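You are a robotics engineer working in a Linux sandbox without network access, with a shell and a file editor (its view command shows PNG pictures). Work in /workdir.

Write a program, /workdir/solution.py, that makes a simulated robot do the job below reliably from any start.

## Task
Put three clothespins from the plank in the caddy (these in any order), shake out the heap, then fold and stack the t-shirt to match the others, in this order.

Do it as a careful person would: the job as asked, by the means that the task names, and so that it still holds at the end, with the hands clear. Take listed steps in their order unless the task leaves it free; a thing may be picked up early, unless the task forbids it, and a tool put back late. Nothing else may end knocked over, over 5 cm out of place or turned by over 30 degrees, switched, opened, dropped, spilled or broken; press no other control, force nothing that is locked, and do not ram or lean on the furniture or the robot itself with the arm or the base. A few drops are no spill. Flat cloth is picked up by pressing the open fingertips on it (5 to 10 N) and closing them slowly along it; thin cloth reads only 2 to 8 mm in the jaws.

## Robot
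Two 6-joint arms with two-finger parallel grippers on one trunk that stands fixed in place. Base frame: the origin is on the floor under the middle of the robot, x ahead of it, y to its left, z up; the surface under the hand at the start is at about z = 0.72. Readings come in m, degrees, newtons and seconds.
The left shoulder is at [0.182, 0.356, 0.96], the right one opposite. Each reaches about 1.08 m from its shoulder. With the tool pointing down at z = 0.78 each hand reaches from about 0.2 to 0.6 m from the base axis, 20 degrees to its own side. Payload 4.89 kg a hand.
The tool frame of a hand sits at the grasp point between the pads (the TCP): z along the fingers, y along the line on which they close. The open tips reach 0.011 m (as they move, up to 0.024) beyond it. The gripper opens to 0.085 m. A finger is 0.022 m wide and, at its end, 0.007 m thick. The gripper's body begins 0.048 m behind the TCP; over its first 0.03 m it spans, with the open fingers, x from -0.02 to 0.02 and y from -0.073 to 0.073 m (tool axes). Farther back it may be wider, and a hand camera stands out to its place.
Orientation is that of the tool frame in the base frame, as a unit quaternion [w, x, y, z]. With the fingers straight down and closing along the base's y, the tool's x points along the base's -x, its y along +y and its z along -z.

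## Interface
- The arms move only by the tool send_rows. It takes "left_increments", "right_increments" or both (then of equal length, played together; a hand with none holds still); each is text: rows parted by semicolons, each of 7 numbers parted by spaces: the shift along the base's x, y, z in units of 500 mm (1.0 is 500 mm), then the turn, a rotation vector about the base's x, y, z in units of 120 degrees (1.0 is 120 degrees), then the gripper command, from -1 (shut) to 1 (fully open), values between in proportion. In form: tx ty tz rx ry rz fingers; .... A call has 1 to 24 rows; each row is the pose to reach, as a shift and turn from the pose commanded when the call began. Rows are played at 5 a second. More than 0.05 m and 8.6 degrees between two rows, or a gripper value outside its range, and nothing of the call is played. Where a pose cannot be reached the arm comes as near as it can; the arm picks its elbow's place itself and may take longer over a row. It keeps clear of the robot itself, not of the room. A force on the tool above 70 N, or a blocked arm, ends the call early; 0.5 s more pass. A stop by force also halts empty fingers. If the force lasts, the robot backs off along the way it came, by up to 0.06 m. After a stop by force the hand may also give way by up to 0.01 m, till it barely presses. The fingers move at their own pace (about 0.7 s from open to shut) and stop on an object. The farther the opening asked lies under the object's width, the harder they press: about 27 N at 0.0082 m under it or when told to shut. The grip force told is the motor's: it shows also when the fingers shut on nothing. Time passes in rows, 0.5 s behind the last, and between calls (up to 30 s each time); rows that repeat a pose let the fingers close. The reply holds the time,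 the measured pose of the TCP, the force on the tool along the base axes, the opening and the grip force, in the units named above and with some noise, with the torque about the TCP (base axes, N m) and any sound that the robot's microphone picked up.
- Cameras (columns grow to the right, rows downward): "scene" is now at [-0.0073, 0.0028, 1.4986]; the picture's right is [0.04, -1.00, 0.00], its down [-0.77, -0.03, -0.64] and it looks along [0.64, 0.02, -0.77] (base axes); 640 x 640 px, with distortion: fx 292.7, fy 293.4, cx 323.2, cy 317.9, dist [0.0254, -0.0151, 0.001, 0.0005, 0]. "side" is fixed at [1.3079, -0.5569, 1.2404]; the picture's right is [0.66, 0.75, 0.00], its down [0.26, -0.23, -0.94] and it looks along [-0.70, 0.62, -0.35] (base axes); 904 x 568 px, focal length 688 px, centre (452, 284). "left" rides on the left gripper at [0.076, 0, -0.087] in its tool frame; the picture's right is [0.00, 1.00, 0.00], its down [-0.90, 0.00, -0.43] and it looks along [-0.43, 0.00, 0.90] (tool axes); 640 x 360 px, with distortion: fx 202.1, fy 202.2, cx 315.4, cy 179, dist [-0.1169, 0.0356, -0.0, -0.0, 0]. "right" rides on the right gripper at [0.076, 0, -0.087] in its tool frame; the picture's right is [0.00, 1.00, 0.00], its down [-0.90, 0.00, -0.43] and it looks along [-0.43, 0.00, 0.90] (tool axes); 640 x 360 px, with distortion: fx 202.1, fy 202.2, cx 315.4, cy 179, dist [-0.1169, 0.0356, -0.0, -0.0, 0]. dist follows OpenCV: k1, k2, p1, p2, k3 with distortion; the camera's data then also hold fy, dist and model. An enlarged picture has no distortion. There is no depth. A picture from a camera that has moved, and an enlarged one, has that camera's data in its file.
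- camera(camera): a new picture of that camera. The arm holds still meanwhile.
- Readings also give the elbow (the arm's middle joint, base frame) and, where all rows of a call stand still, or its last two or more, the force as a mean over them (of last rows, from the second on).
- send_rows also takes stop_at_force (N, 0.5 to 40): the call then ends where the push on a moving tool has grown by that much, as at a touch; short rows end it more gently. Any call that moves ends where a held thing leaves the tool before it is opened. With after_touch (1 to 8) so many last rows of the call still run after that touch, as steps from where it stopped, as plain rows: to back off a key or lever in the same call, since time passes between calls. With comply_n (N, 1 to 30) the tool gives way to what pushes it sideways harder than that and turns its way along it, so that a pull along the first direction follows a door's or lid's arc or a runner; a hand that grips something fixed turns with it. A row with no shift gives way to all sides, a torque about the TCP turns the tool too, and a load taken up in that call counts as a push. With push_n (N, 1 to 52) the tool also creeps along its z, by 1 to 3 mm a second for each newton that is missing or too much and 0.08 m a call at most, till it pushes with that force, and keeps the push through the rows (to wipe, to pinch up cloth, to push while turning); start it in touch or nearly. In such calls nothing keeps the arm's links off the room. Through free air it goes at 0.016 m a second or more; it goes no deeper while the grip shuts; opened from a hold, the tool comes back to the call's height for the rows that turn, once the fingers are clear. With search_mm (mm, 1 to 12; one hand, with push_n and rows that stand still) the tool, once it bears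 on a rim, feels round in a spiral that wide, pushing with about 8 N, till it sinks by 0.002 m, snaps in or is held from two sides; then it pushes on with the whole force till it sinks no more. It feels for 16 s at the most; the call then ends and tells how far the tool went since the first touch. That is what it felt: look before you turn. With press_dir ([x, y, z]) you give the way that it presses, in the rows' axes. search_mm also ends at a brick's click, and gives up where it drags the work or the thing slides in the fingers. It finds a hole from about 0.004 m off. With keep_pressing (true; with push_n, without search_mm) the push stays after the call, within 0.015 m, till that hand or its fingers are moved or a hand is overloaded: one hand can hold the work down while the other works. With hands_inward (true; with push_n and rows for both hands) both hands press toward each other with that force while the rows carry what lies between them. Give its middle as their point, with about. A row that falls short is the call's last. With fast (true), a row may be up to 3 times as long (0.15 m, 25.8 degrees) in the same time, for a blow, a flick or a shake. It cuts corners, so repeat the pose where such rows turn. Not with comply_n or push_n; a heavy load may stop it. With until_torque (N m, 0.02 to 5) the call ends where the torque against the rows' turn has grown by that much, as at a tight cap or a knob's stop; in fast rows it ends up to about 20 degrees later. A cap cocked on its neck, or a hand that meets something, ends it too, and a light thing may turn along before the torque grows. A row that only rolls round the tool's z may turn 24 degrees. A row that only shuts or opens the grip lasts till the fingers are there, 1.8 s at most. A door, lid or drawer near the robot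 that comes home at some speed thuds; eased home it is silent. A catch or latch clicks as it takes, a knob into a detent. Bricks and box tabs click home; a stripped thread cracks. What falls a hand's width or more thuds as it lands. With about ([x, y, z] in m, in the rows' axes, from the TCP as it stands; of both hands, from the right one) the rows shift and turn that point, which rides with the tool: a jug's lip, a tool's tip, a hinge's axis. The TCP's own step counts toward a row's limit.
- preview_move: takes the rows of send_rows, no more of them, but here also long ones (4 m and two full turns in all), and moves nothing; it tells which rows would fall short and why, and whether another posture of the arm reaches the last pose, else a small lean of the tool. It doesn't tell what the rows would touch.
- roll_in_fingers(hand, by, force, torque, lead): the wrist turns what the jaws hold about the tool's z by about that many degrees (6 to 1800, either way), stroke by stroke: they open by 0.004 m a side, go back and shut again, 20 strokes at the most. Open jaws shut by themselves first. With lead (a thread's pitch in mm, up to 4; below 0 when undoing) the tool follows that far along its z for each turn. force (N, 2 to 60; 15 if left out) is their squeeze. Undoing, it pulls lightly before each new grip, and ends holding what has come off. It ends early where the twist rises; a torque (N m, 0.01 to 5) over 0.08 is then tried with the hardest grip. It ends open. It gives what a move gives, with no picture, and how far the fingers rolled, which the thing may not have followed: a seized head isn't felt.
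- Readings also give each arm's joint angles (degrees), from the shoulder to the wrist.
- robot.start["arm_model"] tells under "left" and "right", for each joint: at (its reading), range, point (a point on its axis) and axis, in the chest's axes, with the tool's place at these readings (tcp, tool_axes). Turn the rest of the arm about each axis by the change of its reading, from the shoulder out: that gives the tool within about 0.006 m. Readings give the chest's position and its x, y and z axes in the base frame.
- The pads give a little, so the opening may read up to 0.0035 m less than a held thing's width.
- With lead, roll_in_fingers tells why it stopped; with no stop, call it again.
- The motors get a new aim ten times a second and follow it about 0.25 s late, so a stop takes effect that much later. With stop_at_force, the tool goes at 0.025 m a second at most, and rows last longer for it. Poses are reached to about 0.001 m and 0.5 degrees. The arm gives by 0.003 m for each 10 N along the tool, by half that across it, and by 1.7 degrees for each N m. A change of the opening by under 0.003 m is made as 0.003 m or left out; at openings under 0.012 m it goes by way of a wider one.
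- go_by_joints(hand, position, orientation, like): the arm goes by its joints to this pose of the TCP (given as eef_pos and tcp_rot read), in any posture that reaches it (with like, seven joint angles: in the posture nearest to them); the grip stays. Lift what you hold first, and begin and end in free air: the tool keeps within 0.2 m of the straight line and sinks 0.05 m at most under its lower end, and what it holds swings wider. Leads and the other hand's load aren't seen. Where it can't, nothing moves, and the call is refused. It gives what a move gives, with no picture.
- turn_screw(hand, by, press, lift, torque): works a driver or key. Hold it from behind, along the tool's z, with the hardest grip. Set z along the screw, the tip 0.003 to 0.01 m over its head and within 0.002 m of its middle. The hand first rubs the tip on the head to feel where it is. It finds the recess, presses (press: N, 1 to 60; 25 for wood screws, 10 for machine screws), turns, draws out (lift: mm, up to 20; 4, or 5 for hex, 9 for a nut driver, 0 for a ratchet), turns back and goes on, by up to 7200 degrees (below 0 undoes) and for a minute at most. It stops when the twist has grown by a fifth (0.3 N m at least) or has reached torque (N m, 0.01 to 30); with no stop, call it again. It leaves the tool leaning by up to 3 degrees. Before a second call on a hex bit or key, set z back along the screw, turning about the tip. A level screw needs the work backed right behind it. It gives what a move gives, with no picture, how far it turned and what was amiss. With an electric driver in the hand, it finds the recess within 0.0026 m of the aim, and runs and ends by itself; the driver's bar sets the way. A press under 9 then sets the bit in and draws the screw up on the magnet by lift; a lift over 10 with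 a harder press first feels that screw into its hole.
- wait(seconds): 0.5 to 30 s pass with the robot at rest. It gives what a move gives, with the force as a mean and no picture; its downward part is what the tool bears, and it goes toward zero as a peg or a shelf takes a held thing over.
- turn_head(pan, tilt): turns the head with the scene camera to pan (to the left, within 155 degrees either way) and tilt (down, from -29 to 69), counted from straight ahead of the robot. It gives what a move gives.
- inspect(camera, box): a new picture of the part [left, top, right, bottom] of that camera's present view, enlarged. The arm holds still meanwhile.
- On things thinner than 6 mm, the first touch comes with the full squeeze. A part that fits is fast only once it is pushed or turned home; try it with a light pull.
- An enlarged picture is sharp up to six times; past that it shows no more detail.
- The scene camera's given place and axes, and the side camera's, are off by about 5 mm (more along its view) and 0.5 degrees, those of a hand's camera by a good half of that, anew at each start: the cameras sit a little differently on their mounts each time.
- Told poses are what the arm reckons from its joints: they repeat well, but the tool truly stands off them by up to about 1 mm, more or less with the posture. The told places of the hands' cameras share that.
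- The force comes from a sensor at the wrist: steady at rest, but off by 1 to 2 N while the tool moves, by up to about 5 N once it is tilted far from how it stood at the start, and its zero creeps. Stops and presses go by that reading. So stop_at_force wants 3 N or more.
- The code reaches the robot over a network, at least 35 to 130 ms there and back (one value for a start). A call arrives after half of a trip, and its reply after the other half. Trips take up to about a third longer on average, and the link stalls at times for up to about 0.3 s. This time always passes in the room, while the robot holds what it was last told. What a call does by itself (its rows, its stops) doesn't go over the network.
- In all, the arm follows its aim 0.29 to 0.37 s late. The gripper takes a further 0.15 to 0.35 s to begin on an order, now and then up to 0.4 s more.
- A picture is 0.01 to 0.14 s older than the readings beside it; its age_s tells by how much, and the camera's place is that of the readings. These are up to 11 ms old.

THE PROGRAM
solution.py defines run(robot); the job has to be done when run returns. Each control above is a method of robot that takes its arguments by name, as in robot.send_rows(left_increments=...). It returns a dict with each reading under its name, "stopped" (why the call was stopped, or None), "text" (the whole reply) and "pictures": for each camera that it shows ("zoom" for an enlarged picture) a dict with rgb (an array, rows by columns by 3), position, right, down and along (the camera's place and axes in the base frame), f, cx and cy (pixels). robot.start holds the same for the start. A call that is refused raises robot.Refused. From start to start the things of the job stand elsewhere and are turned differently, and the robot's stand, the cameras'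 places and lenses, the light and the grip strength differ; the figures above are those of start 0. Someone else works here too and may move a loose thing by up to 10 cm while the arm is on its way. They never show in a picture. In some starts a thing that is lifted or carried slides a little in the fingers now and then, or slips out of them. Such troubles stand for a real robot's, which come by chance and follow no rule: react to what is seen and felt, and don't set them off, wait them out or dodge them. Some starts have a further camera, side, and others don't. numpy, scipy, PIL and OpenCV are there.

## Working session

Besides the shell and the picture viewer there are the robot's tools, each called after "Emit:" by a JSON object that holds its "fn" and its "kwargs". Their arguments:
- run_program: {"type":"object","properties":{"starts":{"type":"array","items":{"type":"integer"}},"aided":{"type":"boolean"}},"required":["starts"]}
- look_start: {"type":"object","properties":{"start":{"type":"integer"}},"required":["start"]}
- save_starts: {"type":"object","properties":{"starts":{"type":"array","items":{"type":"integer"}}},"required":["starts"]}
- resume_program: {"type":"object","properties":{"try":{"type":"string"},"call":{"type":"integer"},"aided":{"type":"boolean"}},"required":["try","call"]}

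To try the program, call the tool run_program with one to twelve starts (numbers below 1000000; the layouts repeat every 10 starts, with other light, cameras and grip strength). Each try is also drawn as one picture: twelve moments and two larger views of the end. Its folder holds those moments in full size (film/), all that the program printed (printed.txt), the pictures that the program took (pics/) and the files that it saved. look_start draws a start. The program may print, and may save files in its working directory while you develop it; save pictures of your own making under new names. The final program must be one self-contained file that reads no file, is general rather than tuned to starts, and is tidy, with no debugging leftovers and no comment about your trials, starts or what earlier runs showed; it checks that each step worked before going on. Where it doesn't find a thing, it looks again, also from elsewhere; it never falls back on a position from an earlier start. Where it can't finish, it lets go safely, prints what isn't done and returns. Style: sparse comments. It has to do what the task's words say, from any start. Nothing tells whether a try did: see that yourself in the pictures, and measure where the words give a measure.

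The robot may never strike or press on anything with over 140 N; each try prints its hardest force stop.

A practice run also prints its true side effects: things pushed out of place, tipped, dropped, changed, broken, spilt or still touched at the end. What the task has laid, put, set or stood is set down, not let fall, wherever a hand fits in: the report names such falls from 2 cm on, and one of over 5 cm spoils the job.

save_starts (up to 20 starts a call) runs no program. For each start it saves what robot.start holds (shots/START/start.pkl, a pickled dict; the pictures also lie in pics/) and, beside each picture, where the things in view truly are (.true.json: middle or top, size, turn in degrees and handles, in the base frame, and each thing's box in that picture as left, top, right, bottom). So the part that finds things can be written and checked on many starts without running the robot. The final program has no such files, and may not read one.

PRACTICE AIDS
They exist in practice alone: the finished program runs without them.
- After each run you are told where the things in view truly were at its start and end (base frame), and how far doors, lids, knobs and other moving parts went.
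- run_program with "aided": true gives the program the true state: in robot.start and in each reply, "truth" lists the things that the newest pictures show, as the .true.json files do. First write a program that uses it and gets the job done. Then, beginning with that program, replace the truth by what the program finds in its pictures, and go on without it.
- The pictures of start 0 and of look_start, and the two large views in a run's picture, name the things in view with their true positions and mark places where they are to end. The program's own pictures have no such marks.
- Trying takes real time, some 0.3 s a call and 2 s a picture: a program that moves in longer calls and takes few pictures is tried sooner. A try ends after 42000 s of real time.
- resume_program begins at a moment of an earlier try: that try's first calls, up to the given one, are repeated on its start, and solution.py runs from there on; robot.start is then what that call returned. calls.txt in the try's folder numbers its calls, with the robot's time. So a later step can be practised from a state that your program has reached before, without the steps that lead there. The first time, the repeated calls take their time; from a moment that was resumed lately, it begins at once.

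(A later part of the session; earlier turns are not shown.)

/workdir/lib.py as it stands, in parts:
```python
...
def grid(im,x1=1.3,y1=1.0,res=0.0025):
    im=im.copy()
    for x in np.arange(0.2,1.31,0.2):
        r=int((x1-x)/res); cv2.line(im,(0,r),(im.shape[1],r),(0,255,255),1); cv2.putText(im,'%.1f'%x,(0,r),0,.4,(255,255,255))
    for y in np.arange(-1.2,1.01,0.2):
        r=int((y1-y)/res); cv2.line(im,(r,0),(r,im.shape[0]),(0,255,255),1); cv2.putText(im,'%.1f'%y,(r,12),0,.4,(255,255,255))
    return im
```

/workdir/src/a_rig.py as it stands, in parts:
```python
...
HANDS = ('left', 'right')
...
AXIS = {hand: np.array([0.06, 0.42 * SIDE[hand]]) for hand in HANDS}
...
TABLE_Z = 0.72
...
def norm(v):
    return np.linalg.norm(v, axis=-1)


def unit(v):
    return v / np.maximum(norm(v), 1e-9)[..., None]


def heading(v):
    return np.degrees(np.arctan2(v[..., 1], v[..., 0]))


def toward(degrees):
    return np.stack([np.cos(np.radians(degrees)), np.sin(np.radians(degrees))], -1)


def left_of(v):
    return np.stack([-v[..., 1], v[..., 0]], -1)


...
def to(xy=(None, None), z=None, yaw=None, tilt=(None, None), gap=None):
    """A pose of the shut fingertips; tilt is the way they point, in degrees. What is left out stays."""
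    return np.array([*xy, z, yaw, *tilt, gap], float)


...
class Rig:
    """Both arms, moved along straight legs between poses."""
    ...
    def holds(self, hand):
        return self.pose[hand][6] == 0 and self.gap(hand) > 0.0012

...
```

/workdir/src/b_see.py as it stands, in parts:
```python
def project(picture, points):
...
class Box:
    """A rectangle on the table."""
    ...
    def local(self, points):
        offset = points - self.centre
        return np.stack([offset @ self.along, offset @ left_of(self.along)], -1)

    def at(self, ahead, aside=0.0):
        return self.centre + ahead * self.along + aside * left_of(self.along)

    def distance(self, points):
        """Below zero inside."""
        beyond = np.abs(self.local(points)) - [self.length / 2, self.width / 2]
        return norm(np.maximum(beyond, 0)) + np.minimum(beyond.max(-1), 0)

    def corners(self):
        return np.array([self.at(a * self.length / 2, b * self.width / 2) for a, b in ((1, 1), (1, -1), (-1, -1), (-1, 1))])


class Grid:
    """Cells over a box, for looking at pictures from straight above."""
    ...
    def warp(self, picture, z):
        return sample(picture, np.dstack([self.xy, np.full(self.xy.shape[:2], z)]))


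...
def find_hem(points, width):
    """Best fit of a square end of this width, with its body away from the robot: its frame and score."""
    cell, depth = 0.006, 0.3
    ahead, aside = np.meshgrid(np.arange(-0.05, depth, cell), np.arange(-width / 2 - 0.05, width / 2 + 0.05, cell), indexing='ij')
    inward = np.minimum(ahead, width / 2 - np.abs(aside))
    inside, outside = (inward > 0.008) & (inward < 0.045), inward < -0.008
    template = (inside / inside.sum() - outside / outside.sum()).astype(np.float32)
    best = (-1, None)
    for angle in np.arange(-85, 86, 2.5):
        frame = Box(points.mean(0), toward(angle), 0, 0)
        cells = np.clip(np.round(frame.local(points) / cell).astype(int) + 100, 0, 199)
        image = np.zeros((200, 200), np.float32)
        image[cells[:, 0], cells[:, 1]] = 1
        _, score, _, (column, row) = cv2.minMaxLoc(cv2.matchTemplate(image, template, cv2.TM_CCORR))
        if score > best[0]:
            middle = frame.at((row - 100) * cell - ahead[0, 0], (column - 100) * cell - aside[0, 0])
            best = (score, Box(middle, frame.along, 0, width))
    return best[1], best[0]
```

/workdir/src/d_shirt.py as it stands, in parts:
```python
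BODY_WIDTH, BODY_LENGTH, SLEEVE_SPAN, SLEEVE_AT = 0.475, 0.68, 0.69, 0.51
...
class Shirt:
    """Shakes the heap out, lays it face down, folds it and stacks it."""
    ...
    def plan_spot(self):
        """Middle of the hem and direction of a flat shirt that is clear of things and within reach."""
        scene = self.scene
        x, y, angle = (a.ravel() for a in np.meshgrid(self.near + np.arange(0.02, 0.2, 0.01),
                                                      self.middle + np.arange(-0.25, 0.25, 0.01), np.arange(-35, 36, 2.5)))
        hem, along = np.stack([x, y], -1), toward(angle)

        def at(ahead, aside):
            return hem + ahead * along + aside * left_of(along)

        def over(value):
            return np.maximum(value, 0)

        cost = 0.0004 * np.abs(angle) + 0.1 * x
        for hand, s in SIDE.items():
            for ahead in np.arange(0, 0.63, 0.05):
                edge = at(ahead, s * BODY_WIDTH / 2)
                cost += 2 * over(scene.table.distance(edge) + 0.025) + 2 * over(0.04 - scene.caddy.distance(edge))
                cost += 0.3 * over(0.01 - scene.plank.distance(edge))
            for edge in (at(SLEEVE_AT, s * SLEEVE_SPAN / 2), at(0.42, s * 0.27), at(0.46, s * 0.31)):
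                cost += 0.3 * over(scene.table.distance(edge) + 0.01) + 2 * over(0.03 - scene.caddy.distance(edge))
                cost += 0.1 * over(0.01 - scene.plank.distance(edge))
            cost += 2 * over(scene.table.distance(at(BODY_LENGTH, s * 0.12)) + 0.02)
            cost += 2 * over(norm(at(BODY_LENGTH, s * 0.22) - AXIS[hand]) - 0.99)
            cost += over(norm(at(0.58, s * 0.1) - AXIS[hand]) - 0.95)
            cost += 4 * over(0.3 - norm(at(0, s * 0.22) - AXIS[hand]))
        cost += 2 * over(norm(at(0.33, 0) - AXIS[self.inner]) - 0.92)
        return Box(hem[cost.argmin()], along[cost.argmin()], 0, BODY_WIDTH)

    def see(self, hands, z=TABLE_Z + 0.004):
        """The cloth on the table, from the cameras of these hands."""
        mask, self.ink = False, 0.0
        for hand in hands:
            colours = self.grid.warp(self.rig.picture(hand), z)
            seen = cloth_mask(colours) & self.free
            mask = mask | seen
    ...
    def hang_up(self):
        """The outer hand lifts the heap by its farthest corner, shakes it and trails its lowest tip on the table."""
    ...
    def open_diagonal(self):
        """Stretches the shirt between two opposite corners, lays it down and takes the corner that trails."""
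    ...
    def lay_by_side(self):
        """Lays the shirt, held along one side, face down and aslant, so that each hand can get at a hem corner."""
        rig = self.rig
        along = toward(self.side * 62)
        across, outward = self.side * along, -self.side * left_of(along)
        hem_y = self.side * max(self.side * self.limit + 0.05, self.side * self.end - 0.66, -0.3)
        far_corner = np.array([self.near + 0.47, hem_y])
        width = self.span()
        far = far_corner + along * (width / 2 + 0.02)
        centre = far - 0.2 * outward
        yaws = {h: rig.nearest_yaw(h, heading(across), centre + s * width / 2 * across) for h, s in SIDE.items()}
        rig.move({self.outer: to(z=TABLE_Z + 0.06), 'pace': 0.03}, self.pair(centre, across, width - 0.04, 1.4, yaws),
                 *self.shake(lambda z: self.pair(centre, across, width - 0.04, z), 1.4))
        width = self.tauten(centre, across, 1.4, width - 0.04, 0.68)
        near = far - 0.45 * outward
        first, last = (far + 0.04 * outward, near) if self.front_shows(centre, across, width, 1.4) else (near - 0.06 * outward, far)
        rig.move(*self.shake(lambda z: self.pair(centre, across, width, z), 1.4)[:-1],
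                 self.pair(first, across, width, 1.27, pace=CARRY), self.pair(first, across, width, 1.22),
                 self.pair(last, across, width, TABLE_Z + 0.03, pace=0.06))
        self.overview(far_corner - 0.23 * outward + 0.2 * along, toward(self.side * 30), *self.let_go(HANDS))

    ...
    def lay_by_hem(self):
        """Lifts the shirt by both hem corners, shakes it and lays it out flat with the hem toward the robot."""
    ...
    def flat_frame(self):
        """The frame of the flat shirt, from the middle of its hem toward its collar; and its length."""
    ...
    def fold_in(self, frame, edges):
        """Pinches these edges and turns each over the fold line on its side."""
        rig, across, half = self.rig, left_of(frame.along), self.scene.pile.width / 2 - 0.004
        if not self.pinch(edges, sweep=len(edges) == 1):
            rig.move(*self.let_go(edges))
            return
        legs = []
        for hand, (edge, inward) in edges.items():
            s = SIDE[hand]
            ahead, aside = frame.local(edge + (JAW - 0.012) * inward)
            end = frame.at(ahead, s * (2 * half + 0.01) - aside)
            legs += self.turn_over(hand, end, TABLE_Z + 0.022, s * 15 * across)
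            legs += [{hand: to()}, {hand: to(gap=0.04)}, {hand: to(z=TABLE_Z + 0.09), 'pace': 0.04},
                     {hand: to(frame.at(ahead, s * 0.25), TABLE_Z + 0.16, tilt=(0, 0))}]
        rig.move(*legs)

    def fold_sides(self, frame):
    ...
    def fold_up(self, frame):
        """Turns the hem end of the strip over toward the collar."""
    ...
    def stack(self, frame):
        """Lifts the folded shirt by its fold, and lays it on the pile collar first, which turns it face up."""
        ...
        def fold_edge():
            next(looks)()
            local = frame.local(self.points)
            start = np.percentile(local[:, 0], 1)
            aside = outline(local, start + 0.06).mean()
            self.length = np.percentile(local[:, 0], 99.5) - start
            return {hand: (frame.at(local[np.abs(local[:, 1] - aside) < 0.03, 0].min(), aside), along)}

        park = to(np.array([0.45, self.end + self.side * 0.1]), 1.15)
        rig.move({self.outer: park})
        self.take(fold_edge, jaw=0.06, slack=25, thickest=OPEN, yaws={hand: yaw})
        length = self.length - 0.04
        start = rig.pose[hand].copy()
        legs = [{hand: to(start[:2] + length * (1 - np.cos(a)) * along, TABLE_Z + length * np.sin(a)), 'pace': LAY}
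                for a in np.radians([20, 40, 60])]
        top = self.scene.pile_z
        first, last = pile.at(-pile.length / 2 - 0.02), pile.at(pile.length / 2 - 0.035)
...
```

```bash
cd /workdir; cat > src/x_debug.py <<'E'
import time
def log(*a):
    with open('log.txt','a') as f: print(*a,file=f)
np.set_printoptions(precision=3,suppress=True,linewidth=200)
class Timed:
    def __init__(s,r): s.r=r; s.start=r.start; s.Refused=r.Refused; s.t=r.start.get('time_s',0); s.n=0; s.truth=r.start.get('truth',[]); s.k=0
    def __getattr__(s,k):
        def f(**kw):
            t=time.time(); o=getattr(s.r,k)(**kw); s.n+=1
            T=o.get('time_s',s.t); x=''
            if 'truth' in o and k in('camera','inspect'): s.truth=o['truth']
            if k=='send_rows':
                n=max(len(v.split(';')) for q,v in kw.items() if q.endswith('increments'))
                x='rows %d '%n+' '.join('%s %s F%s g%.4f/%.0f'%(h[0],np.array(o[h+'_eef_pos']),np.array(o[h+'_force']),o[h+'_finger_gap'],o[h+'_gripper_force']) for h in HANDS if h+'_increments' in kw)
                if o['stopped']: x+=' STOP '+o['stopped']
                tx=o.get('text','')
                for l in tx.split('\n'):
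                    if any(w in l for w in('short','sound','heard','slow','nearest')): x+=' | '+l[:200]
            log('  [%d %s w%.0f t%.1f+%.1f] %s'%(s.n,k[:4],time.time()-t,s.t,T-s.t,x)); s.t=T
            return o
        return f
def shirt_truth(r):
    for t in r.truth:
        if t['name']=='orange t-shirt': log('   truth',{k:v for k,v in t.items() if k not in('name','box')})
def snap(rig,tag,pts,cam='scene'):
    r=rig.robot; c=rig.picture(cam); uv=project(c,np.array(pts,float)); h,w=c['rgb'].shape[:2]
    lo=np.clip(uv.min(0)-5,0,[w-20,h-20]); hi=np.clip(uv.max(0)+5,20,[w,h])
    z=r.inspect(camera=cam,box=[int(lo[0]),int(lo[1]),int(hi[0]),int(hi[1])])['pictures']['zoom']
    r.k+=1; cv2.imwrite('d%02d_%s.jpg'%(r.k,tag),z['rgb'][...,::-1]); log('snap',r.k,tag); shirt_truth(r)
def trace(cls,*names):
    for n in names:
        def mk(n,f):
            def g(self,*a,**k):
                log('>',n,*[x for x in a if not callable(x) and not isinstance(x,Box)],k or ''); o=f(self,*a,**k)
                if o is not None: log('<',n,[vars(x) if isinstance(x,Box) else x for x in o] if isinstance(o,tuple) else o)
                return o
            return g
        setattr(cls,n,mk(n,getattr(cls,n)))
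def debug_see():
    see=Shirt.see; pic=Rig.picture; keep=[]
    def picture(self,c):
        p=pic(self,c); keep.append(p); return p
    Rig.picture=picture
    def see2(self,hands,z=TABLE_Z+0.004):
        keep.clear()
        try: return see(self,hands,z)
        finally:
            r=self.rig.robot; ims=[]
            if self.points is not None:
                m=np.zeros(self.grid.xy.shape[:2],np.uint8); ij=np.round((self.points-self.grid.xy[0,0])/self.grid.cell).astype(int).clip(0,np.array(m.shape)-1); m[ij[:,0],ij[:,1]]=1
                cs,_=cv2.findContours(m,cv2.RETR_LIST,cv2.CHAIN_APPROX_NONE)
                for p in keep:
                    im=self.grid.warp(p,z).astype(np.uint8)[...,::-1].copy(); cv2.drawContours(im,cs,-1,(0,160,0),1); im=im[::-1,::-1]
                    ims.append(im[:,-290:] if self.side<0 else im[:,:290])
                r.k+=1
                if ims: cv2.imwrite('d%02d_see.jpg'%r.k,np.vstack(ims))
                log('see',r.k,hands,'area %.3f ink %.5f'%(len(self.points)*self.grid.cell**2,self.ink)); shirt_truth(r)
    Shirt.see=see2
# heap, near, end, caddy, plank, pile
LAY={0:((.668,-.204),.31,-.39,(.521,.262,-140),(.85,.435,0),(.94,.73,2)),1:((.589,-.317),.21,-.5,(.489,.235,23),(.759,.293,-1),(.838,.592,0)),
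2:((.626,-.714),.25,-.85,(.59,-.027,172),(.766,-.028,0),(.851,.253,4)),3:((.785,.112),.255,.31,(.655,-.36,-108),(.545,-.52,0),(.508,-.81,183)),
4:((.687,-.353),.3,-.5,(.762,.195,64),(.86,.295,-4),(.925,.583,1)),5:((.586,-.268),.3,-.46,(.701,.299,126),(.85,.375,0),(.93,.655,0)),
6:((.784,.017),.26,.2,(.835,-.808,100),(.581,-.614,1),(.474,-.88,181)),7:((.627,-.486),.26,-.65,(.48,.06,-13),(.81,.16,5),(.84,.455,7)),
8:((.693,-.237),.31,-.39,(.458,.45,-15),(.834,.417,-6),(.92,.74,-5)),9:((.596,-.39),.22,-.5,(.617,.219,-69),(.764,.318,-7),(.812,.601,8))}
class Known:
    def __init__(s,k):
        h,n,e,c,p,q=LAY[k]; s.k=k; s.heap=np.array(h); s.table=Box((n+.415,e-np.sign(e)*.645),(1,0),.83,1.29)
        s.caddy=Box(c[:2],toward(c[2]),.13,.14); s.plank=Box(p[:2],toward(p[2]),.32,.15); s.pile=Box(q[:2],toward(q[2]),.372,.286); s.plank_z=.734; s.pile_z=.773
def layout(robot):
    c=[t for t in robot.start['truth'] if t['name']=='orange t-shirt'][0]['centre']
    return min(LAY,key=lambda k:np.hypot(*(np.array(LAY[k][0])-c[:2])))
E
cat > src/z_exp4.py <<'E'
def run(robot):
    k=layout(robot); robot=Timed(robot); rig=Rig(robot); scene=Known(k); S=Shirt(rig,scene)
    log('layout',k,'spot',vars(S.spot))
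    debug_see(); trace(Shirt,'hang_up','open_diagonal','lay_by_side','lay_by_hem','flat_frame','fold_in','fold_up','stack','pinch','tauten','front_shows','hem_corners')
    def zone(tag,z=1.4): snap(rig,tag,[[x,y,zz] for x in (S.near+.03,1.05) for y in (S.middle-.42,S.middle+.42) for zz in (TABLE_Z,z)])
    def pile(tag): snap(rig,tag,[[*c,zz] for c in scene.pile.corners() for zz in (0.68,1.25 if tag=='carry' else .9)])
    t=Shirt.tauten
    def t2(self,*a):
        w=t(self,*a); zone('taut'); return w
    Shirt.tauten=t2
    if k in (3,7): Shirt.fold_order=lambda self,a,b:(b,a,b,a)
    mv=Rig.move; st={'n':None}
    def move(self,*a,**kw):
        o=mv(self,*a,**kw)
        if st['n'] is not None and self.holds(S.inner):
            st['n']+=1
            if st['n']==2: pile('carry')
            if st['n']==3: pile('laid')
        return o
    Rig.move=move
    robot.turn_head(pan=float(heading(np.array([0.65,S.middle]))),tilt=42.)
    rig.move({S.inner:to((0.45,S.limit-S.side*0.3),1.1)})
    try:
        S.hang_up(); S.open_diagonal(); S.lay_by_side(); zone('side',.8)
        S.lay_by_hem(); zone('flat',.8)
        frame,score=S.flat_frame()
        if frame.length<0.62: S.lay_by_hem(); zone('flat',.8); frame,score=S.flat_frame()
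        S.fold_sides(frame); zone('strip',.8)
        S.fold_up(frame); zone('folded',.8)
        robot.turn_head(pan=float(heading(scene.pile.centre))*0.7,tilt=42.)
        st['n']=0; S.stack(frame); st['n']=None; pile('done')
        p=rig.picture(S.inner); g=Grid(scene.pile,0.001,0.08); cv2.imwrite('d99_top.jpg',g.warp(p,0.785).astype(np.uint8)[::-1,::-1,::-1])
    except Trouble as e:
        log('TROUBLE',e); print(e); zone('trouble')
    print(robot.t)
E
cat > mk.sh <<'E'
#!/bin/bash
cd /workdir/src; cat "$@" > ../solution.py
E
chmod +x mk.sh; ./mk.sh a_rig.py b_see.py d_shirt.py x_debug.py z_exp4.py
cat > mock.py <<'E'
import pickle,json,sys,os,numpy as np,cv2,types
from scipy.spatial.transform import Rotation as Rot
def load():
    m=types.ModuleType('sol'); exec(compile(open('/workdir/solution.py').read(),'/workdir/solution.py','exec'),m.__dict__); return m
def quat(q): return Rot.from_quat([q[1],q[2],q[3],q[0]])
def links(h,p,R):
    s=1 if h=='left' else -1; B=np.array([.06,.42*s,.96]); z=R.apply([0,0,1.]); C=p-.242*z; d=C-B
    phi=np.arctan2(d[1],d[0])+s*np.arcsin(.134/max(np.hypot(*d[:2]),.135)); r=np.array([np.cos(phi),np.sin(phi),0]); n=np.array([-r[1],r[0],0])
    k=np.cross(z,n); W=C-.1*k/np.linalg.norm(k); u=(W-B)@r; w=W[2]-B[2]; D=np.hypot(u,w)
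    a=np.arctan2(w,u)+np.arccos(np.clip((.425**2+D*D-.392**2)/(2*.425*D),-1,1)); E=B+.425*(np.cos(a)*r+[0,0,np.sin(a)]); off=-s*n*.134
    segs=[(B-[0,0,.2],B+[0,0,.05],.075),(B+off,E+off,.062),(E+off,E,.06),(E,W-off,.048),(W-off*1.2,W+off*.3,.045),(W,C,.045),(C-.05*z,p-.09*z,.045),(p-.06*z-R.apply([0,.05,0]),p-.06*z+R.apply([0,.05,0]),.022),(p-.06*z,p+.015*z,.015),(p-.087*z,p-.087*z+R.apply([.076,0,0]),.022)]
    pts=np.array([[*(a+(b-a)*t),rr] for a,b,rr in segs for t in np.linspace(0,1,9)])
    return pts,D*np.sign(u+.05),np.degrees(phi)
class Mock:
    class Refused(Exception): pass
    def __init__(s,n):
        s.start=pickle.load(open(f'/workdir/shots/{n}/start.pkl','rb')); s.start['truth']=json.load(open(f'/workdir/shots/{n}/pics/000_scene.true.json'))['things']; s.st=dict(s.start); s.st['stopped']=None; s.n=0; s.tag=''
    def send_rows(s,**kw):
        s.n+=1; T={}; n=0; msg={}
        for h in('left','right'):
            p0=np.array(s.st[h+'_eef_pos']);R0=quat(s.st[h+'_tcp_rot']); T[h]=[(p0,R0)]
            if h+'_increments' in kw:
                rows=np.array([[float(v) for v in r.split()] for r in kw[h+'_increments'].split(';')]); n=len(rows); assert n<=24 and np.isfinite(rows).all()
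                k=3 if kw.get('fast') else 1
                for r in rows:
                    p=p0+r[:3]*.5;R=Rot.from_rotvec(r[3:6]*120,degrees=True)*R0; pp,RR=T[h][-1]
                    assert np.linalg.norm(p-pp)<=.05*k and np.degrees((R*RR.inv()).magnitude())<=8.6*k,(p,pp,np.degrees((R*RR.inv()).magnitude())); T[h].append((p,R))
                q=R.as_quat(); s.st[h+'_eef_pos']=list(p); s.st[h+'_tcp_rot']=[q[3],*q[:3]]; s.st[h+'_finger_gap']=max((rows[-1,6]+1)*.0425,.004)
        for i in range(1,n+1):
            L={}
            for h in T:
                p,R=T[h][min(i,len(T[h])-1)]; L[h],D,phi=links(h,p,R)
                if not .135<D<.815 and len(T[h])>1: msg['reach '+h]=(p.round(2),D.round(3))
                low=(L[h][9:,2]-L[h][9:,3]); low=np.delete(low,np.s_[63:72]).min()
                if low<.73: msg['low '+h]=round(low,3)
                z=R.apply([0,0,1.]); nn=np.array([-np.sin(np.radians(phi)),np.cos(np.radians(phi)),0]); k=np.cross(z,nn); k/=np.linalg.norm(k); x=R.apply([1.,0,0])
                j6=np.degrees(np.arctan2(np.cross(k,-x)@z,k@-x))
                if abs(j6)>165: msg['j6 '+h]=round(j6)
                mast=np.hypot(L[h][:,0],L[h][:,1])-L[h][:,3]
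                if mast.min()<.1: msg['mast '+h]=round(mast.min(),2)
            a,b=L['left'],L['right']; d=np.linalg.norm(a[:,None,:3]-b[None,:,:3],axis=-1)-a[:,None,3]-b[None,:,3]
            if d.min()<min(.07,msg.get('clear',(9,))[0]): ij=np.unravel_index(d.argmin(),d.shape); msg['clear']=(round(d.min(),3),int(ij[0]//9),int(ij[1]//9),i)
        if msg: print('  call',s.n,s.tag,msg)
        s.st['time_s']+=n*.2+.7
        return dict(s.st)
    def camera(s,camera): return {'pictures':s.start['pictures'],'truth':s.start['truth']}
    def inspect(s,camera,box): return {'pictures':{'zoom':s.start['pictures'][camera]},'truth':s.start['truth']}
    def __getattr__(s,k): return lambda **kw: dict(s.st)
def fake(m,R):
    S=m.Shirt; st={'stage':None,'n':0}
    for name in('hang_up','open_diagonal','lay_by_side','lay_by_hem','fold_sides','fold_in','fold_up','stack'):
        def mk(name,f):
            def g(self,*a,**k):
                if name=='fold_in': st['folds']=st.get('folds',[])+[float(a[0].local(list(a[1].values())[0][0])[0])]
                else: st['stage']=name; st['n']=0; R.tag=name
                return f(self,*a,**k)
            return g
        if hasattr(S,name): setattr(S,name,mk(name,getattr(S,name)))
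    half=[(0,.237),(.43,.237),(.41,.27),(.51,.345),(.62,.235),(.68,.09)]
    def poly(B,h): return np.array([B.at(a,b) for a,b in h]+[B.at(a,-b) for a,b in h[::-1]])
    def see(self,hands,z=0):
        s=st['stage']; st['n']+=1; P=self.rig.pose; B=self.spot
        if s=='hang_up' and not self.rig.holds(self.outer):
            t=[t for t in R.start['truth'] if t['name']=='orange t-shirt'][0]; pl=np.array(t['corners'])[:,:2]
        elif s=='hang_up':
            w=m.unit(P[self.outer][4:6]); e=P[self.outer][:2]; pl=np.array([e-.47*w,e-.2*w+.08*m.left_of(w),e-.2*w-.08*m.left_of(w)])
        elif s=='open_diagonal':
            a=P[self.inner][:2]; pl=np.array([a,a+[0,self.side*.7],a+[.44,self.side*.3]])
        elif s=='lay_by_side':
            al=m.toward(self.side*62); ow=-self.side*m.left_of(al); hy=self.side*max(self.side*self.limit+.05,self.side*self.end-.66,-.3)
            pl=poly(m.Box(np.array([self.near+.47,hy])-.237*ow,al,0,0),half)
        elif s=='lay_by_hem': pl=poly(B,half)
        elif s=='fold_sides':
            f=st.get('folds',[]); lo=.143 if any(x<.2 for x in f) else .237
            pl=poly(B,[(0,lo)]+([(.43,.143),(.66,.143),(.68,.09)] if any(x>.3 for x in f) else half[1:]))
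        else: pl=poly(B,[(.31,.143),(.66,.143),(.68,.09)])
        g=self.grid; im=np.zeros(g.xy.shape[:2],np.uint8); cv2.fillPoly(im,[np.round((pl-g.xy[0,0])/g.cell).astype(np.int32)[:,::-1].copy()],1)
        self.points=g.xy[im>0]; self.ink=0.; return self.points
    S.see=see; S.front_shows=lambda self,*a: self.side<0
    ta=S.tauten
    def tauten(self,c,a,z,w,most): return ta(self,c,a,z,w,0.7 if most>.72 else w+.04)
    S.tauten=tauten
if __name__=='__main__':
    os.makedirs('/tmp/mock',exist_ok=True); os.chdir('/tmp/mock')
    for n in sys.argv[1:]:
        print('start',n); os.system('rm -f /tmp/mock/*'); m=load(); R=Mock(n); fake(m,R); m.run(R); print(open('log.txt').readline().strip())
E
python3 mock.py 0 1 2 3 4 5 6 7 8 9
```

```text
start 0Traceback (most recent call last):
  File "/workdir/mock.py", line 86, in <module>
    print('start',n); os.system('rm -f /tmp/mock/*'); m=load(); R=Mock(n); fake(m,R); m.run(R); print(open('log.txt').readline().strip())
                                                                                      ~~~~~^^^
  File "/workdir/solution.py", line 823, in run
    S.lay_by_hem(); zone('flat',.8)
    ~~~~~~~~~~~~^^
  File "/workdir/solution.py", line 761, in g
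    log('>',n,*[x for x in a if not callable(x) and not isinstance(x,Box)],k or ''); o=f(self,*a,**k)
                                                                                       ~^^^^^^^^^^^^^
  File "/workdir/mock.py", line 56, in g
    return f(self,*a,**k)
  File "/workdir/solution.py", line 581, in lay_by_hem
    rig.move(self.pair(spot.at(BODY_LENGTH), across, width, top + 0.01, pace=0.06),
    ~~~~~~~~^^^^^^^^^^^^^^^^^^^^^^^^^^^^^^^^^^^^^^^^^^^^^^^^^^^^^^^^^^^^^^^^^^^^^^^
             self.pair(spot.at(BODY_LENGTH - 0.08), across, width, top - 0.07, pace=LAY),
             ^^^^^^^^^^^^^^^^^^^^^^^^^^^^^^^^^^^^^^^^^^^^^^^^^^^^^^^^^^^^^^^^^^^^^^^^^^^^
             self.pair(spot.at(0.08), across, width, TABLE_Z + 0.06, pace=0.06),
             ^^^^^^^^^^^^^^^^^^^^^^^^^^^^^^^^^^^^^^^^^^^^^^^^^^^^^^^^^^^^^^^^^^^
             self.pair(spot.at(0.02), across, width, TABLE_Z + 0.015, pace=0.04))
             ^^^^^^^^^^^^^^^^^^^^^^^^^^^^^^^^^^^^^^^^^^^^^^^^^^^^^^^^^^^^^^^^^^^^
  File "/workdir/solution.py", line 812, in move
    o=mv(self,*a,**kw)
  File "/workdir/solution.py", line 164, in move
    rows, self.pose = self.rows(legs)
                      ~~~~~~~~~^^^^^^
  File "/workdir/solution.py", line 147, in rows
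    count = max(count, norm(change[:3]) / leg.get('pace', TRAVEL), (abs(change[3]) + norm(change[4:6])) / 22)
                       ~~~~~~~~~~~~~~~~~^~~~~~~~~~~~~~~~~~~~~~~~~
TypeError: unsupported operand type(s) for /: 'float' and 'dict'
```

```bash
cd /workdir; sed -i 's/LAY\b/LAYOUTS/g' src/x_debug.py; ./mk.sh a_rig.py b_see.py d_shirt.py x_debug.py z_exp4.py; time python3 mock.py 0 1 2 3 4 5 6 7 8 9 2>&1 | sed 's/np.float64//g'
```

```text
start 0
110.00000000000001
layout 0 spot {'centre': array([ 0.34 , -0.112]), 'along': array([0.999, 0.044]), 'length': 0, 'width': 0.475}
start 1
  call 22 fold_sides {'mast left': (0.1), 'clear': ((0.061), 6, 4, 6)}
  call 25 fold_sides {'clear': ((0.07), 6, 6, 24)}
  call 26 fold_sides {'clear': ((0.048), 7, 6, 1)}
  call 28 fold_up {'clear': ((0.069), 5, 4, 4)}
  call 29 fold_up {'clear': ((0.063), 6, 4, 2)}
110.4
layout 1 spot {'centre': array([ 0.32 , -0.237]), 'along': array([0.985, 0.174]), 'length': 0, 'width': 0.475}
start 2
  call 15 lay_by_side {'mast left': (0.05), 'clear': ((-0.04), 4, 1, 21)}
  call 16 lay_by_side {'mast left': (0.09), 'clear': ((-0.041), 4, 1, 2)}
  call 22 fold_sides {'clear': ((0.058), 6, 4, 8)}
  call 26 fold_sides {'clear': ((0.049), 7, 6, 3)}
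  call 28 fold_up {'clear': ((0.058), 5, 4, 9)}
  call 29 fold_up {'clear': ((0.054), 6, 4, 1)}
  call 31 stack {'j6 right': -173}
  call 32 stack {'j6 right': -173}
  call 33 stack {'j6 right': -173}
  call 34 stack {'j6 right': -173}
  call 35 stack {'j6 right': -173}
109.1
layout 2 spot {'centre': array([ 0.33 , -0.238]), 'along': array([0.954, 0.301]), 'length': 0, 'width': 0.475}
start 3
  call 22 fold_sides {'clear': ((0.064), 7, 6, 24)}
  call 23 fold_sides {'clear': ((0.052), 4, 6, 3)}
109.80000000000001
layout 3 spot {'centre': array([0.325, 0.017]), 'along': array([ 0.999, -0.044]), 'length': 0, 'width': 0.475}
start 4
  call 19 lay_by_hem {'reach right': (array([ 1.  , -0.12,  1.41]), (0.816))}
  call 26 fold_sides {'clear': ((0.061), 4, 6, 5)}
109.50000000000001
layout 4 spot {'centre': array([0.33 , 0.043]), 'along': array([0.996, 0.087]), 'length': 0, 'width': 0.475}
start 5
  call 26 fold_sides {'clear': ((0.049), 7, 6, 1)}
111.0
layout 5 spot {'centre': array([ 0.34 , -0.107]), 'along': array([0.999, 0.044]), 'length': 0, 'width': 0.475}
start 6
  call 4 hang_up {'mast left': (0.1)}
  call 22 fold_sides {'mast left': (0.1), 'clear': ((0.06), 6, 4, 6)}
  call 26 fold_sides {'clear': ((0.048), 7, 6, 1)}
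  call 28 fold_up {'clear': ((0.065), 5, 4, 4)}
  call 29 fold_up {'clear': ((0.069), 5, 4, 1)}
110.99999999999999
layout 6 spot {'centre': array([ 0.33 , -0.248]), 'along': array([0.985, 0.174]), 'length': 0, 'width': 0.475}
start 7
  call 15 lay_by_side {'mast left': (0.07), 'clear': ((0.032), 4, 1, 21)}
  call 16 lay_by_side {'mast left': (0.1), 'clear': ((0.032), 4, 1, 1)}
  call 23 fold_sides {'clear': ((0.049), 7, 6, 3)}
  call 26 fold_sides {'mast left': (0.08), 'clear': ((0.032), 4, 1, 10)}
  call 28 fold_up {'mast left': (0.09), 'clear': ((0.032), 5, 4, 9)}
  call 29 fold_up {'mast left': (0.1), 'clear': ((0.037), 5, 4, 1)}
110.80000000000001
layout 7 spot {'centre': array([ 0.34 , -0.346]), 'along': array([0.976, 0.216]), 'length': 0, 'width': 0.475}
start 8
  call 26 fold_sides {'clear': ((0.059), 4, 6, 5)}
110.60000000000001
layout 8 spot {'centre': array([ 0.34 , -0.032]), 'along': array([1., 0.]), 'length': 0, 'width': 0.475}
start 9
  call 22 fold_sides {'clear': ((0.063), 6, 4, 6)}
  call 25 fold_sides {'clear': ((0.07), 6, 6, 24)}
  call 26 fold_sides {'clear': ((0.048), 7, 6, 1)}
  call 29 fold_up {'clear': ((0.064), 6, 4, 2)}
111.2
layout 9 spot {'centre': array([ 0.33 , -0.233]), 'along': array([0.985, 0.174]), 'length': 0, 'width': 0.475}
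real	0m14.971s
user	0m14.869s
sys	0m0.300s
```

```bash
cd /workdir; python3 - <<'E'
s=open('src/d_shirt.py').read()
s=s.replace("""                cost += 2 * over(scene.table.distance(edge) + 0.025) + 2 * over(0.04 - scene.caddy.distance(edge))
                cost += 0.3 * over(0.01 - scene.plank.distance(edge))
            for edge in (at(SLEEVE_AT, s * SLEEVE_SPAN / 2), at(0.42, s * 0.27), at(0.46, s * 0.31)):
                cost += 0.3 * over(scene.table.distance(edge) + 0.01) + 2 * over(0.03 - scene.caddy.distance(edge))
                cost += 0.1 * over(0.01 - scene.plank.distance(edge))
""","""                cost += 2 * over(scene.table.distance(edge) + 0.025)
            cost += 0.5 * over(scene.table.distance(at(SLEEVE_AT, s * SLEEVE_SPAN / 2)) + 0.01)
            cost += 2 * over(0.36 - norm(at(0.03, -s * 0.085) - AXIS[hand]))
""")
s=s.replace("""        cost += 2 * over(norm(at(0.33, 0) - AXIS[self.inner]) - 0.92)
""","""        cost += 2 * over(norm(at(0.33, 0) - AXIS[self.inner]) - 0.92)
        for thing, body_weight, sleeve_weight in ((scene.caddy, 4, 2), (scene.plank, 0.6, 0.1)):
            corners = thing.corners()
            rim = np.vstack([corners, (corners + np.roll(corners, 1, 0)) / 2])[:, None] - hem
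            ahead, aside = (rim * along).sum(-1), -self.side * (rim * left_of(along)).sum(-1)
            sleeve = np.interp(ahead, [0.34, 0.39, SLEEVE_AT, 0.64, 0.72], [0, 0.27, SLEEVE_SPAN / 2, 0.24, 0])
            cost += body_weight * over((BODY_WIDTH / 2 + 0.03 - aside) * (ahead < 0.7)).max(0)
            cost += sleeve_weight * over(sleeve + 0.025 - aside).max(0)
""")
s=s.replace("""        along = toward(self.side * 62)
        across, outward = self.side * along, -self.side * left_of(along)
        hem_y = self.side * max(self.side * self.limit + 0.05, self.side * self.end - 0.66, -0.3)
        far_corner = np.array([self.near + 0.47, hem_y])
""","""        inward = min(-self.side * self.limit - 0.05, 0.66 - self.side * self.end, 0.3)
        slant = np.clip(np.degrees(np.arcsin(np.clip((inward + 0.23) / BODY_WIDTH, 0, 1))), 5, 28)
        along = toward(self.side * (90 - slant))
        across, outward = self.side * along, -self.side * left_of(along)
        far_corner = np.array([max(self.near + 0.05, 0.32) + BODY_WIDTH * outward[0] - 0.01, -self.side * inward])
        self.hem = Box(far_corner - BODY_WIDTH / 2 * outward, along, 0, BODY_WIDTH)
""")
s=s.replace("""park = to(np.array([0.45, self.end + self.side * 0.1]), 1.15)""","""xy = np.array([0.5, self.end])
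        park = to(xy, 1.15, heading(xy - AXIS[self.outer]) - 60 * self.side)""")
s=s.replace("np.arange(-85, 86, 2.5)","np.arange(-100, 101, 2.5)").replace("sweep=len(edges) == 1","slack=10")
open('src/d_shirt.py','w').write(s)
s=open('src/b_see.py').read().replace("np.arange(-85, 86, 2.5)","np.arange(-105, 106, 2.5)"); open('src/b_see.py','w').write(s)
s=open('mock.py').read()
a=s.index("            al=m.toward(self.side*62)"); b=s.index("        elif s=='lay_by_hem'")
s=s[:a]+"            pl=poly(self.hem,half)\n"+s[b:]
s=s.replace("min(.07,","min(.045,").replace("mast.min()<.1","mast.min()<.08")
open('mock.py','w').write(s)
E
./mk.sh a_rig.py b_see.py d_shirt.py x_debug.py z_exp4.py; time python3 mock.py 0 1 2 3 4 5 6 7 9 8 2>&1 | sed 's/np.float64//g'; cut -c1-220 /tmp/mock/log.txt | grep -v truth
```

```text
start 0
110.00000000000001
layout 0 spot {'centre': array([ 0.34 , -0.112]), 'along': array([0.999, 0.044]), 'length': 0, 'width': 0.475}
start 1
110.4
layout 1 spot {'centre': array([ 0.32 , -0.237]), 'along': array([0.985, 0.174]), 'length': 0, 'width': 0.475}
start 2
  call 19 lay_by_hem {'reach left': (array([ 0.92, -0.08,  1.41]), (0.823)), 'mast left': (0.08)}
  call 20 lay_by_hem {'mast left': (0.08)}
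  call 22 fold_sides {'mast left': (0.07), 'clear': ((-0.023), 4, 1, 10)}
  call 25 fold_sides {'reach left': (array([ 0.81, -0.35,  0.82]), (0.822))}
  call 26 fold_sides {'clear': ((0.043), 7, 4, 2)}
  call 28 fold_up {'mast left': (0.07), 'clear': ((-0.007), 4, 1, 6)}
  call 29 fold_up {'mast left': (0.07), 'clear': ((0.017), 5, 4, 1)}
  call 33 stack {'reach left': (array([ 0.85, -0.31,  1.18]), (0.834))}
111.60000000000002
layout 2 spot {'centre': array([ 0.33 , -0.448]), 'along': array([0.976, 0.216]), 'length': 0, 'width': 0.475}
start 3
109.4
layout 3 spot {'centre': array([ 0.325, -0.003]), 'along': array([1., 0.]), 'length': 0, 'width': 0.475}
start 4
  call 19 lay_by_hem {'reach left': (array([0.98, 0.05, 1.41]), (0.816))}
109.80000000000001
layout 4 spot {'centre': array([ 0.34 , -0.237]), 'along': array([0.996, 0.087]), 'length': 0, 'width': 0.475}
start 5
110.2
layout 5 spot {'centre': array([ 0.33 , -0.067]), 'along': array([1., 0.]), 'length': 0, 'width': 0.475}
start 6
110.39999999999998
layout 6 spot {'centre': array([ 0.33 , -0.248]), 'along': array([0.985, 0.174]), 'length': 0, 'width': 0.475}
start 7
  call 26 fold_sides {'clear': ((0.031), 6, 4, 5)}
  call 28 fold_up {'clear': ((0.034), 5, 4, 9)}
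  call 29 fold_up {'clear': ((0.039), 5, 4, 1)}
110.2
layout 7 spot {'centre': array([ 0.34 , -0.336]), 'along': array([0.976, 0.216]), 'length': 0, 'width': 0.475}
start 9
110.8
layout 9 spot {'centre': array([ 0.33 , -0.233]), 'along': array([0.985, 0.174]), 'length': 0, 'width': 0.475}
start 8
110.2
layout 8 spot {'centre': array([ 0.34 , -0.032]), 'along': array([1., 0.]), 'length': 0, 'width': 0.475}
layout 8 spot {'centre': array([ 0.34 , -0.032]), 'along': array([1., 0.]), 'length': 0, 'width': 0.475}
  [1 turn w0 t0.0+0.0] 
  [2 send w0 t0.0+1.3] rows 3 l [0.45  0.626 1.124] F[0. 0. 0.] g0.0850/0
> hang_up 
  [3 send w0 t1.3+1.1] rows 2 r [ 0.701 -0.237  1.164] F[0. 0. 0.] g0.0850/0
see 1 ['right'] area 0.032 ink 0.00000
> pinch {'right': (array([ 0.766, -0.096]), array([-0.604, -0.797]))} {'depth': 0.002, 'jaw': 0.06, 'slack': 40}
  [4 send w0 t2.4+3.3] rows 13 r [ 0.736 -0.136  0.743] F[0. 0. 0.] g0.0040/0
< pinch True
  [5 send w0 t5.7+4.7] rows 20 r [0.435 0.151 1.611] F[0. 0. 0.] g0.0040/0
  [6 send w0 t10.4+3.5] rows 14 l [0.542 0.119 0.994] F[0. 0. 0.] g0.0850/0 r [ 0.876 -0.212  1.221] F[0. 0. 0.] g0.0040/0
see 2 ['left'] area 0.022 ink 0.00000
> pinch {'left': (array([0.538, 0.089]), array([ 0.751, -0.66 ]))} {'depth': 0.002, 'slack': 45}
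  [7 send w0 t13.9+3.1] rows 12 l [0.565 0.065 0.743] F[0. 0. 0.] g0.0040/0
< pinch True
> open_diagonal 
  [8 send w0 t17.0+3.5] rows 14 l [0.75  0.26  1.382] F[0. 0. 0.] g0.0040/0 r [ 0.751 -0.383  1.382] F[0. 0. 0.] g0.0040/0
> tauten [ 0.76  -0.062] [0. 1.] 1.36 0.6436199212509945 0.76 
  [9 send w0 t20.5+1.1] rows 2 l [0.751 0.285 1.382] F[0. 0. 0.] g0.0040/0 r [ 0.752 -0.407  1.382] F[0. 0. 0.] g0.0040/0
  [10 send w0 t21.6+1.1] rows 2 l [0.751 0.299 1.382] F[0. 0. 0.] g0.0040/0 r [ 0.752 -0.422  1.382] F[0. 0. 0.] g0.0040/0
< tauten 0.7236199212509946
  [11 came w0 t22.7+0.0] 
  [12 insp w0 t22.7+0.0] 
snap 3 taut
  [13 send w0 t22.7+4.7] rows 20 l [0.39  0.29  0.884] F[0. 0. 0.] g0.0040/0 r [ 0.39  -0.414  0.784] F[0. 0. 0.] g0.0040/0
  [14 send w0 t27.4+2.3] rows 8 r [0.789 0.01  1.024] F[0. 0. 0.] g0.0850/0
see 4 ['right'] area 0.156 ink 0.00000
> pinch {'right': (array([ 0.828, -0.009]), array([-0.997, -0.08 ]))} {'depth': 0.002, 'slack': 45}
  [15 send w0 t29.7+3.1] rows 12 r [ 0.792 -0.012  0.743] F[0. 0. 0.] g0.0040/0
< pinch True
> lay_by_side 
  [16 send w0 t32.8+3.5] rows 14 l [0.604 0.143 1.423] F[0. 0. 0.] g0.0040/0 r [ 0.823 -0.285  1.419] F[0. 0. 0.] g0.0040/0
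> tauten [ 0.725 -0.072] [-0.469  0.883] 1.4 0.48192437453828635 0.68 
  [17 send w0 t36.3+1.1] rows 2 l [0.594 0.164 1.423] F[0. 0. 0.] g0.0040/0 r [ 0.834 -0.306  1.418] F[0. 0. 0.] g0.0040/0
< tauten 0.5319243745382863
  [18 came w0 t37.4+0.0] 
  [19 insp w0 t37.4+0.0] 
snap 5 taut
> front_shows [ 0.725 -0.072] [-0.469  0.883] 0.5319243745382863 1.4 
< front_shows True
  [20 send w0 t37.4+4.9] rows 21 l [0.379 0.045 0.774] F[0. 0. 0.] g0.0040/0 r [ 0.629 -0.424  0.774] F[0. 0. 0.] g0.0040/0
  [21 send w0 t42.3+2.1] rows 7 l [0.755 0.15  1.164] F[0. 0. 0.] g0.0850/0 r [ 0.565 -0.179  1.164] F[0. 0. 0.] g0.0850/0
see 6 ('left', 'right') area 0.310 ink 0.00000
  [22 came w0 t44.4+0.0] 
  [23 insp w0 t44.4+0.0] 
snap 7 side
> lay_by_hem 
> hem_corners 
< hem_corners [{'centre': array([0.556, 0.168]), 'along': array([ 0.462, -0.887]), 'length': 0, 'width': 0.475}, {'left': (array([0.748, 0.258]), array([ 0.462, -0.887])), 'right': (array([0.372, 0.059]), array([ 0.462, 
> hem_corners 
< hem_corners [{'centre': array([0.556, 0.168]), 'along': array([ 0.462, -0.887]), 'length': 0, 'width': 0.475}, {'left': (array([0.748, 0.258]), array([ 0.462, -0.887])), 'right': (array([0.372, 0.059]), array([ 0.462, 
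> pinch {'left': (array([0.748, 0.258]), array([ 0.462, -0.887])), 'right': (array([0.372, 0.059]), array([ 0.462, -0.887]))} {'depth': 0.002, 'slack': 30, 'yaws': {'left': np.float64(-152.5), 'right': np.float64(27.4999
  [24 send w0 t44.4+3.5] rows 14 l [0.764 0.226 0.743] F[0. 0. 0.] g0.0040/0 r [0.388 0.027 0.743] F[0. 0. 0.] g0.0040/0
< pinch True
  [25 send w0 t47.9+4.7] rows 20 l [0.741 0.188 1.544] F[0. 0. 0.] g0.0040/0 r [ 0.741 -0.251  1.545] F[0. 0. 0.] g0.0040/0
  [26 send w0 t52.6+5.3] rows 23 l [0.36  0.186 0.759] F[0. 0. 0.] g0.0040/0 r [ 0.36  -0.25   0.759] F[0. 0. 0.] g0.0040/0
  [27 send w0 t57.9+2.1] rows 7 l [0.68  0.158 1.164] F[0. 0. 0.] g0.0850/0 r [ 0.68  -0.222  1.164] F[0. 0. 0.] g0.0850/0
see 8 ('left', 'right') area 0.342 ink 0.00000
  [28 came w0 t60.0+0.0] 
  [29 insp w0 t60.0+0.0] 
snap 9 flat
> flat_frame 
< flat_frame [{'centre': array([ 0.339, -0.031]), 'along': array([1., 0.]), 'length': np.float64(0.6810000000000006), 'width': np.float64(0.4773600000000005)}, 1.0]
> fold_in {'left': (array([0.379, 0.208]), array([ 0., -1.])), 'right': (array([ 0.379, -0.27 ]), array([-0.,  1.]))} 
> pinch {'left': (array([0.379, 0.208]), array([ 0., -1.])), 'right': (array([ 0.379, -0.27 ]), array([-0.,  1.]))} {'slack': 10}
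  [30 send w0 t60.0+3.7] rows 15 l [0.379 0.172 0.743] F[0. 0. 0.] g0.0040/0 r [ 0.379 -0.234  0.743] F[0. 0. 0.] g0.0040/0
< pinch True
  [31 send w0 t63.7+5.1] rows 22 l [0.379 0.219 0.904] F[0. 0. 0.] g0.0400/0 r [ 0.379 -0.281  0.904] F[0. 0. 0.] g0.0400/0
  [32 send w0 t68.8+1.7] rows 5 l [0.679 0.159 1.044] F[0. 0. 0.] g0.0850/0 r [ 0.679 -0.221  1.044] F[0. 0. 0.] g0.0850/0
see 10 ('left', 'right') area 0.301 ink 0.00000
> fold_in {'left': (array([0.849, 0.311]), array([ 0., -1.])), 'right': (array([ 0.849, -0.372]), array([-0.,  1.]))} 
> pinch {'left': (array([0.849, 0.311]), array([ 0., -1.])), 'right': (array([ 0.849, -0.372]), array([-0.,  1.]))} {'slack': 10}
  [33 send w0 t70.5+3.7] rows 15 l [0.848 0.274 0.743] F[0. 0. 0.] g0.0040/0 r [ 0.848 -0.337  0.743] F[0. 0. 0.] g0.0040/0
< pinch True
  [34 send w0 t74.2+5.5] rows 24 l [0.848 0.219 0.904] F[0. 0. 0.] g0.0400/0 r [ 0.847 -0.016  0.805] F[0. 0. 0.] g0.0040/0
  [35 send w0 t79.7+2.3] rows 8 l [0.848 0.219 0.904] F[0. 0. 0.] g0.0400/0 r [ 0.848 -0.281  0.904] F[0. 0. 0.] g0.0400/0
  [36 send w0 t82.0+1.7] rows 5 l [0.679 0.159 1.044] F[0. 0. 0.] g0.0850/0 r [ 0.679 -0.221  1.044] F[0. 0. 0.] g0.0850/0
see 11 ('left', 'right') area 0.196 ink 0.00000
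  [37 came w0 t83.7+0.0] 
  [38 insp w0 t83.7+0.0] 
snap 12 strip
> fold_up 
> pinch {'left': (array([0.342, 0.071]), array([1., 0.])), 'right': (array([ 0.342, -0.136]), array([1., 0.]))} {'depth': 0.002, 'slack': 0, 'yaws': {'left': np.float64(-90.0), 'right': np.float64(90.0)}}
  [39 send w0 t83.7+3.5] rows 14 l [0.378 0.071 0.743] F[0. 0. 0.] g0.0040/0 r [ 0.378 -0.136  0.743] F[0. 0. 0.] g0.0040/0
< pinch True
  [40 send w0 t87.2+3.3] rows 13 l [0.914 0.074 0.784] F[0. 0. 0.] g0.0040/0 r [ 0.916 -0.138  0.784] F[0. 0. 0.] g0.0040/0
  [41 send w0 t90.5+1.7] rows 5 l [0.839 0.159 1.044] F[0. 0. 0.] g0.0850/0 r [ 0.839 -0.221  1.044] F[0. 0. 0.] g0.0850/0
see 13 ('left', 'right') area 0.106 ink 0.00000
  [42 came w0 t92.2+0.0] 
  [43 insp w0 t92.2+0.0] 
snap 14 folded
  [44 turn w0 t92.2+0.0] 
> stack 
  [45 send w0 t92.2+1.5] rows 4 r [ 0.5   -0.39   1.174] F[0. 0. 0.] g0.0850/0
> pinch {'left': (array([ 0.651, -0.032]), array([1., 0.]))} {'depth': 0.002, 'jaw': 0.06, 'slack': 25, 'yaws': {'left': np.float64(-90.0)}}
  [46 send w0 t93.7+3.3] rows 13 l [ 0.701 -0.033  0.743] F[0. 0. 0.] g0.0040/0
< pinch True
  [47 send w0 t97.0+5.5] rows 24 l [0.73  0.692 1.203] F[0. 0. 0.] g0.0040/0
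  [48 send w0 t102.5+1.5] rows 4 l [0.714 0.758 1.203] F[0. 0. 0.] g0.0040/0
  [49 came w0 t104.0+0.0] 
  [50 insp w0 t104.0+0.0] 
snap 15 carry
  [51 send w0 t104.0+4.1] rows 17 l [1.055 0.715 0.822] F[0. 0. 0.] g0.0040/0
  [52 came w0 t108.1+0.0] 
  [53 insp w0 t108.1+0.0] 
snap 16 laid
  [54 send w0 t108.1+2.1] rows 7 l [0.864 0.731 1.143] F[0. 0. 0.] g0.0850/0
  [55 came w0 t110.2+0.0] 
  [56 insp w0 t110.2+0.0] 
snap 17 done
  [57 came w0 t110.2+0.0] 
real	0m15.966s
user	0m15.893s
sys	0m0.297s
```

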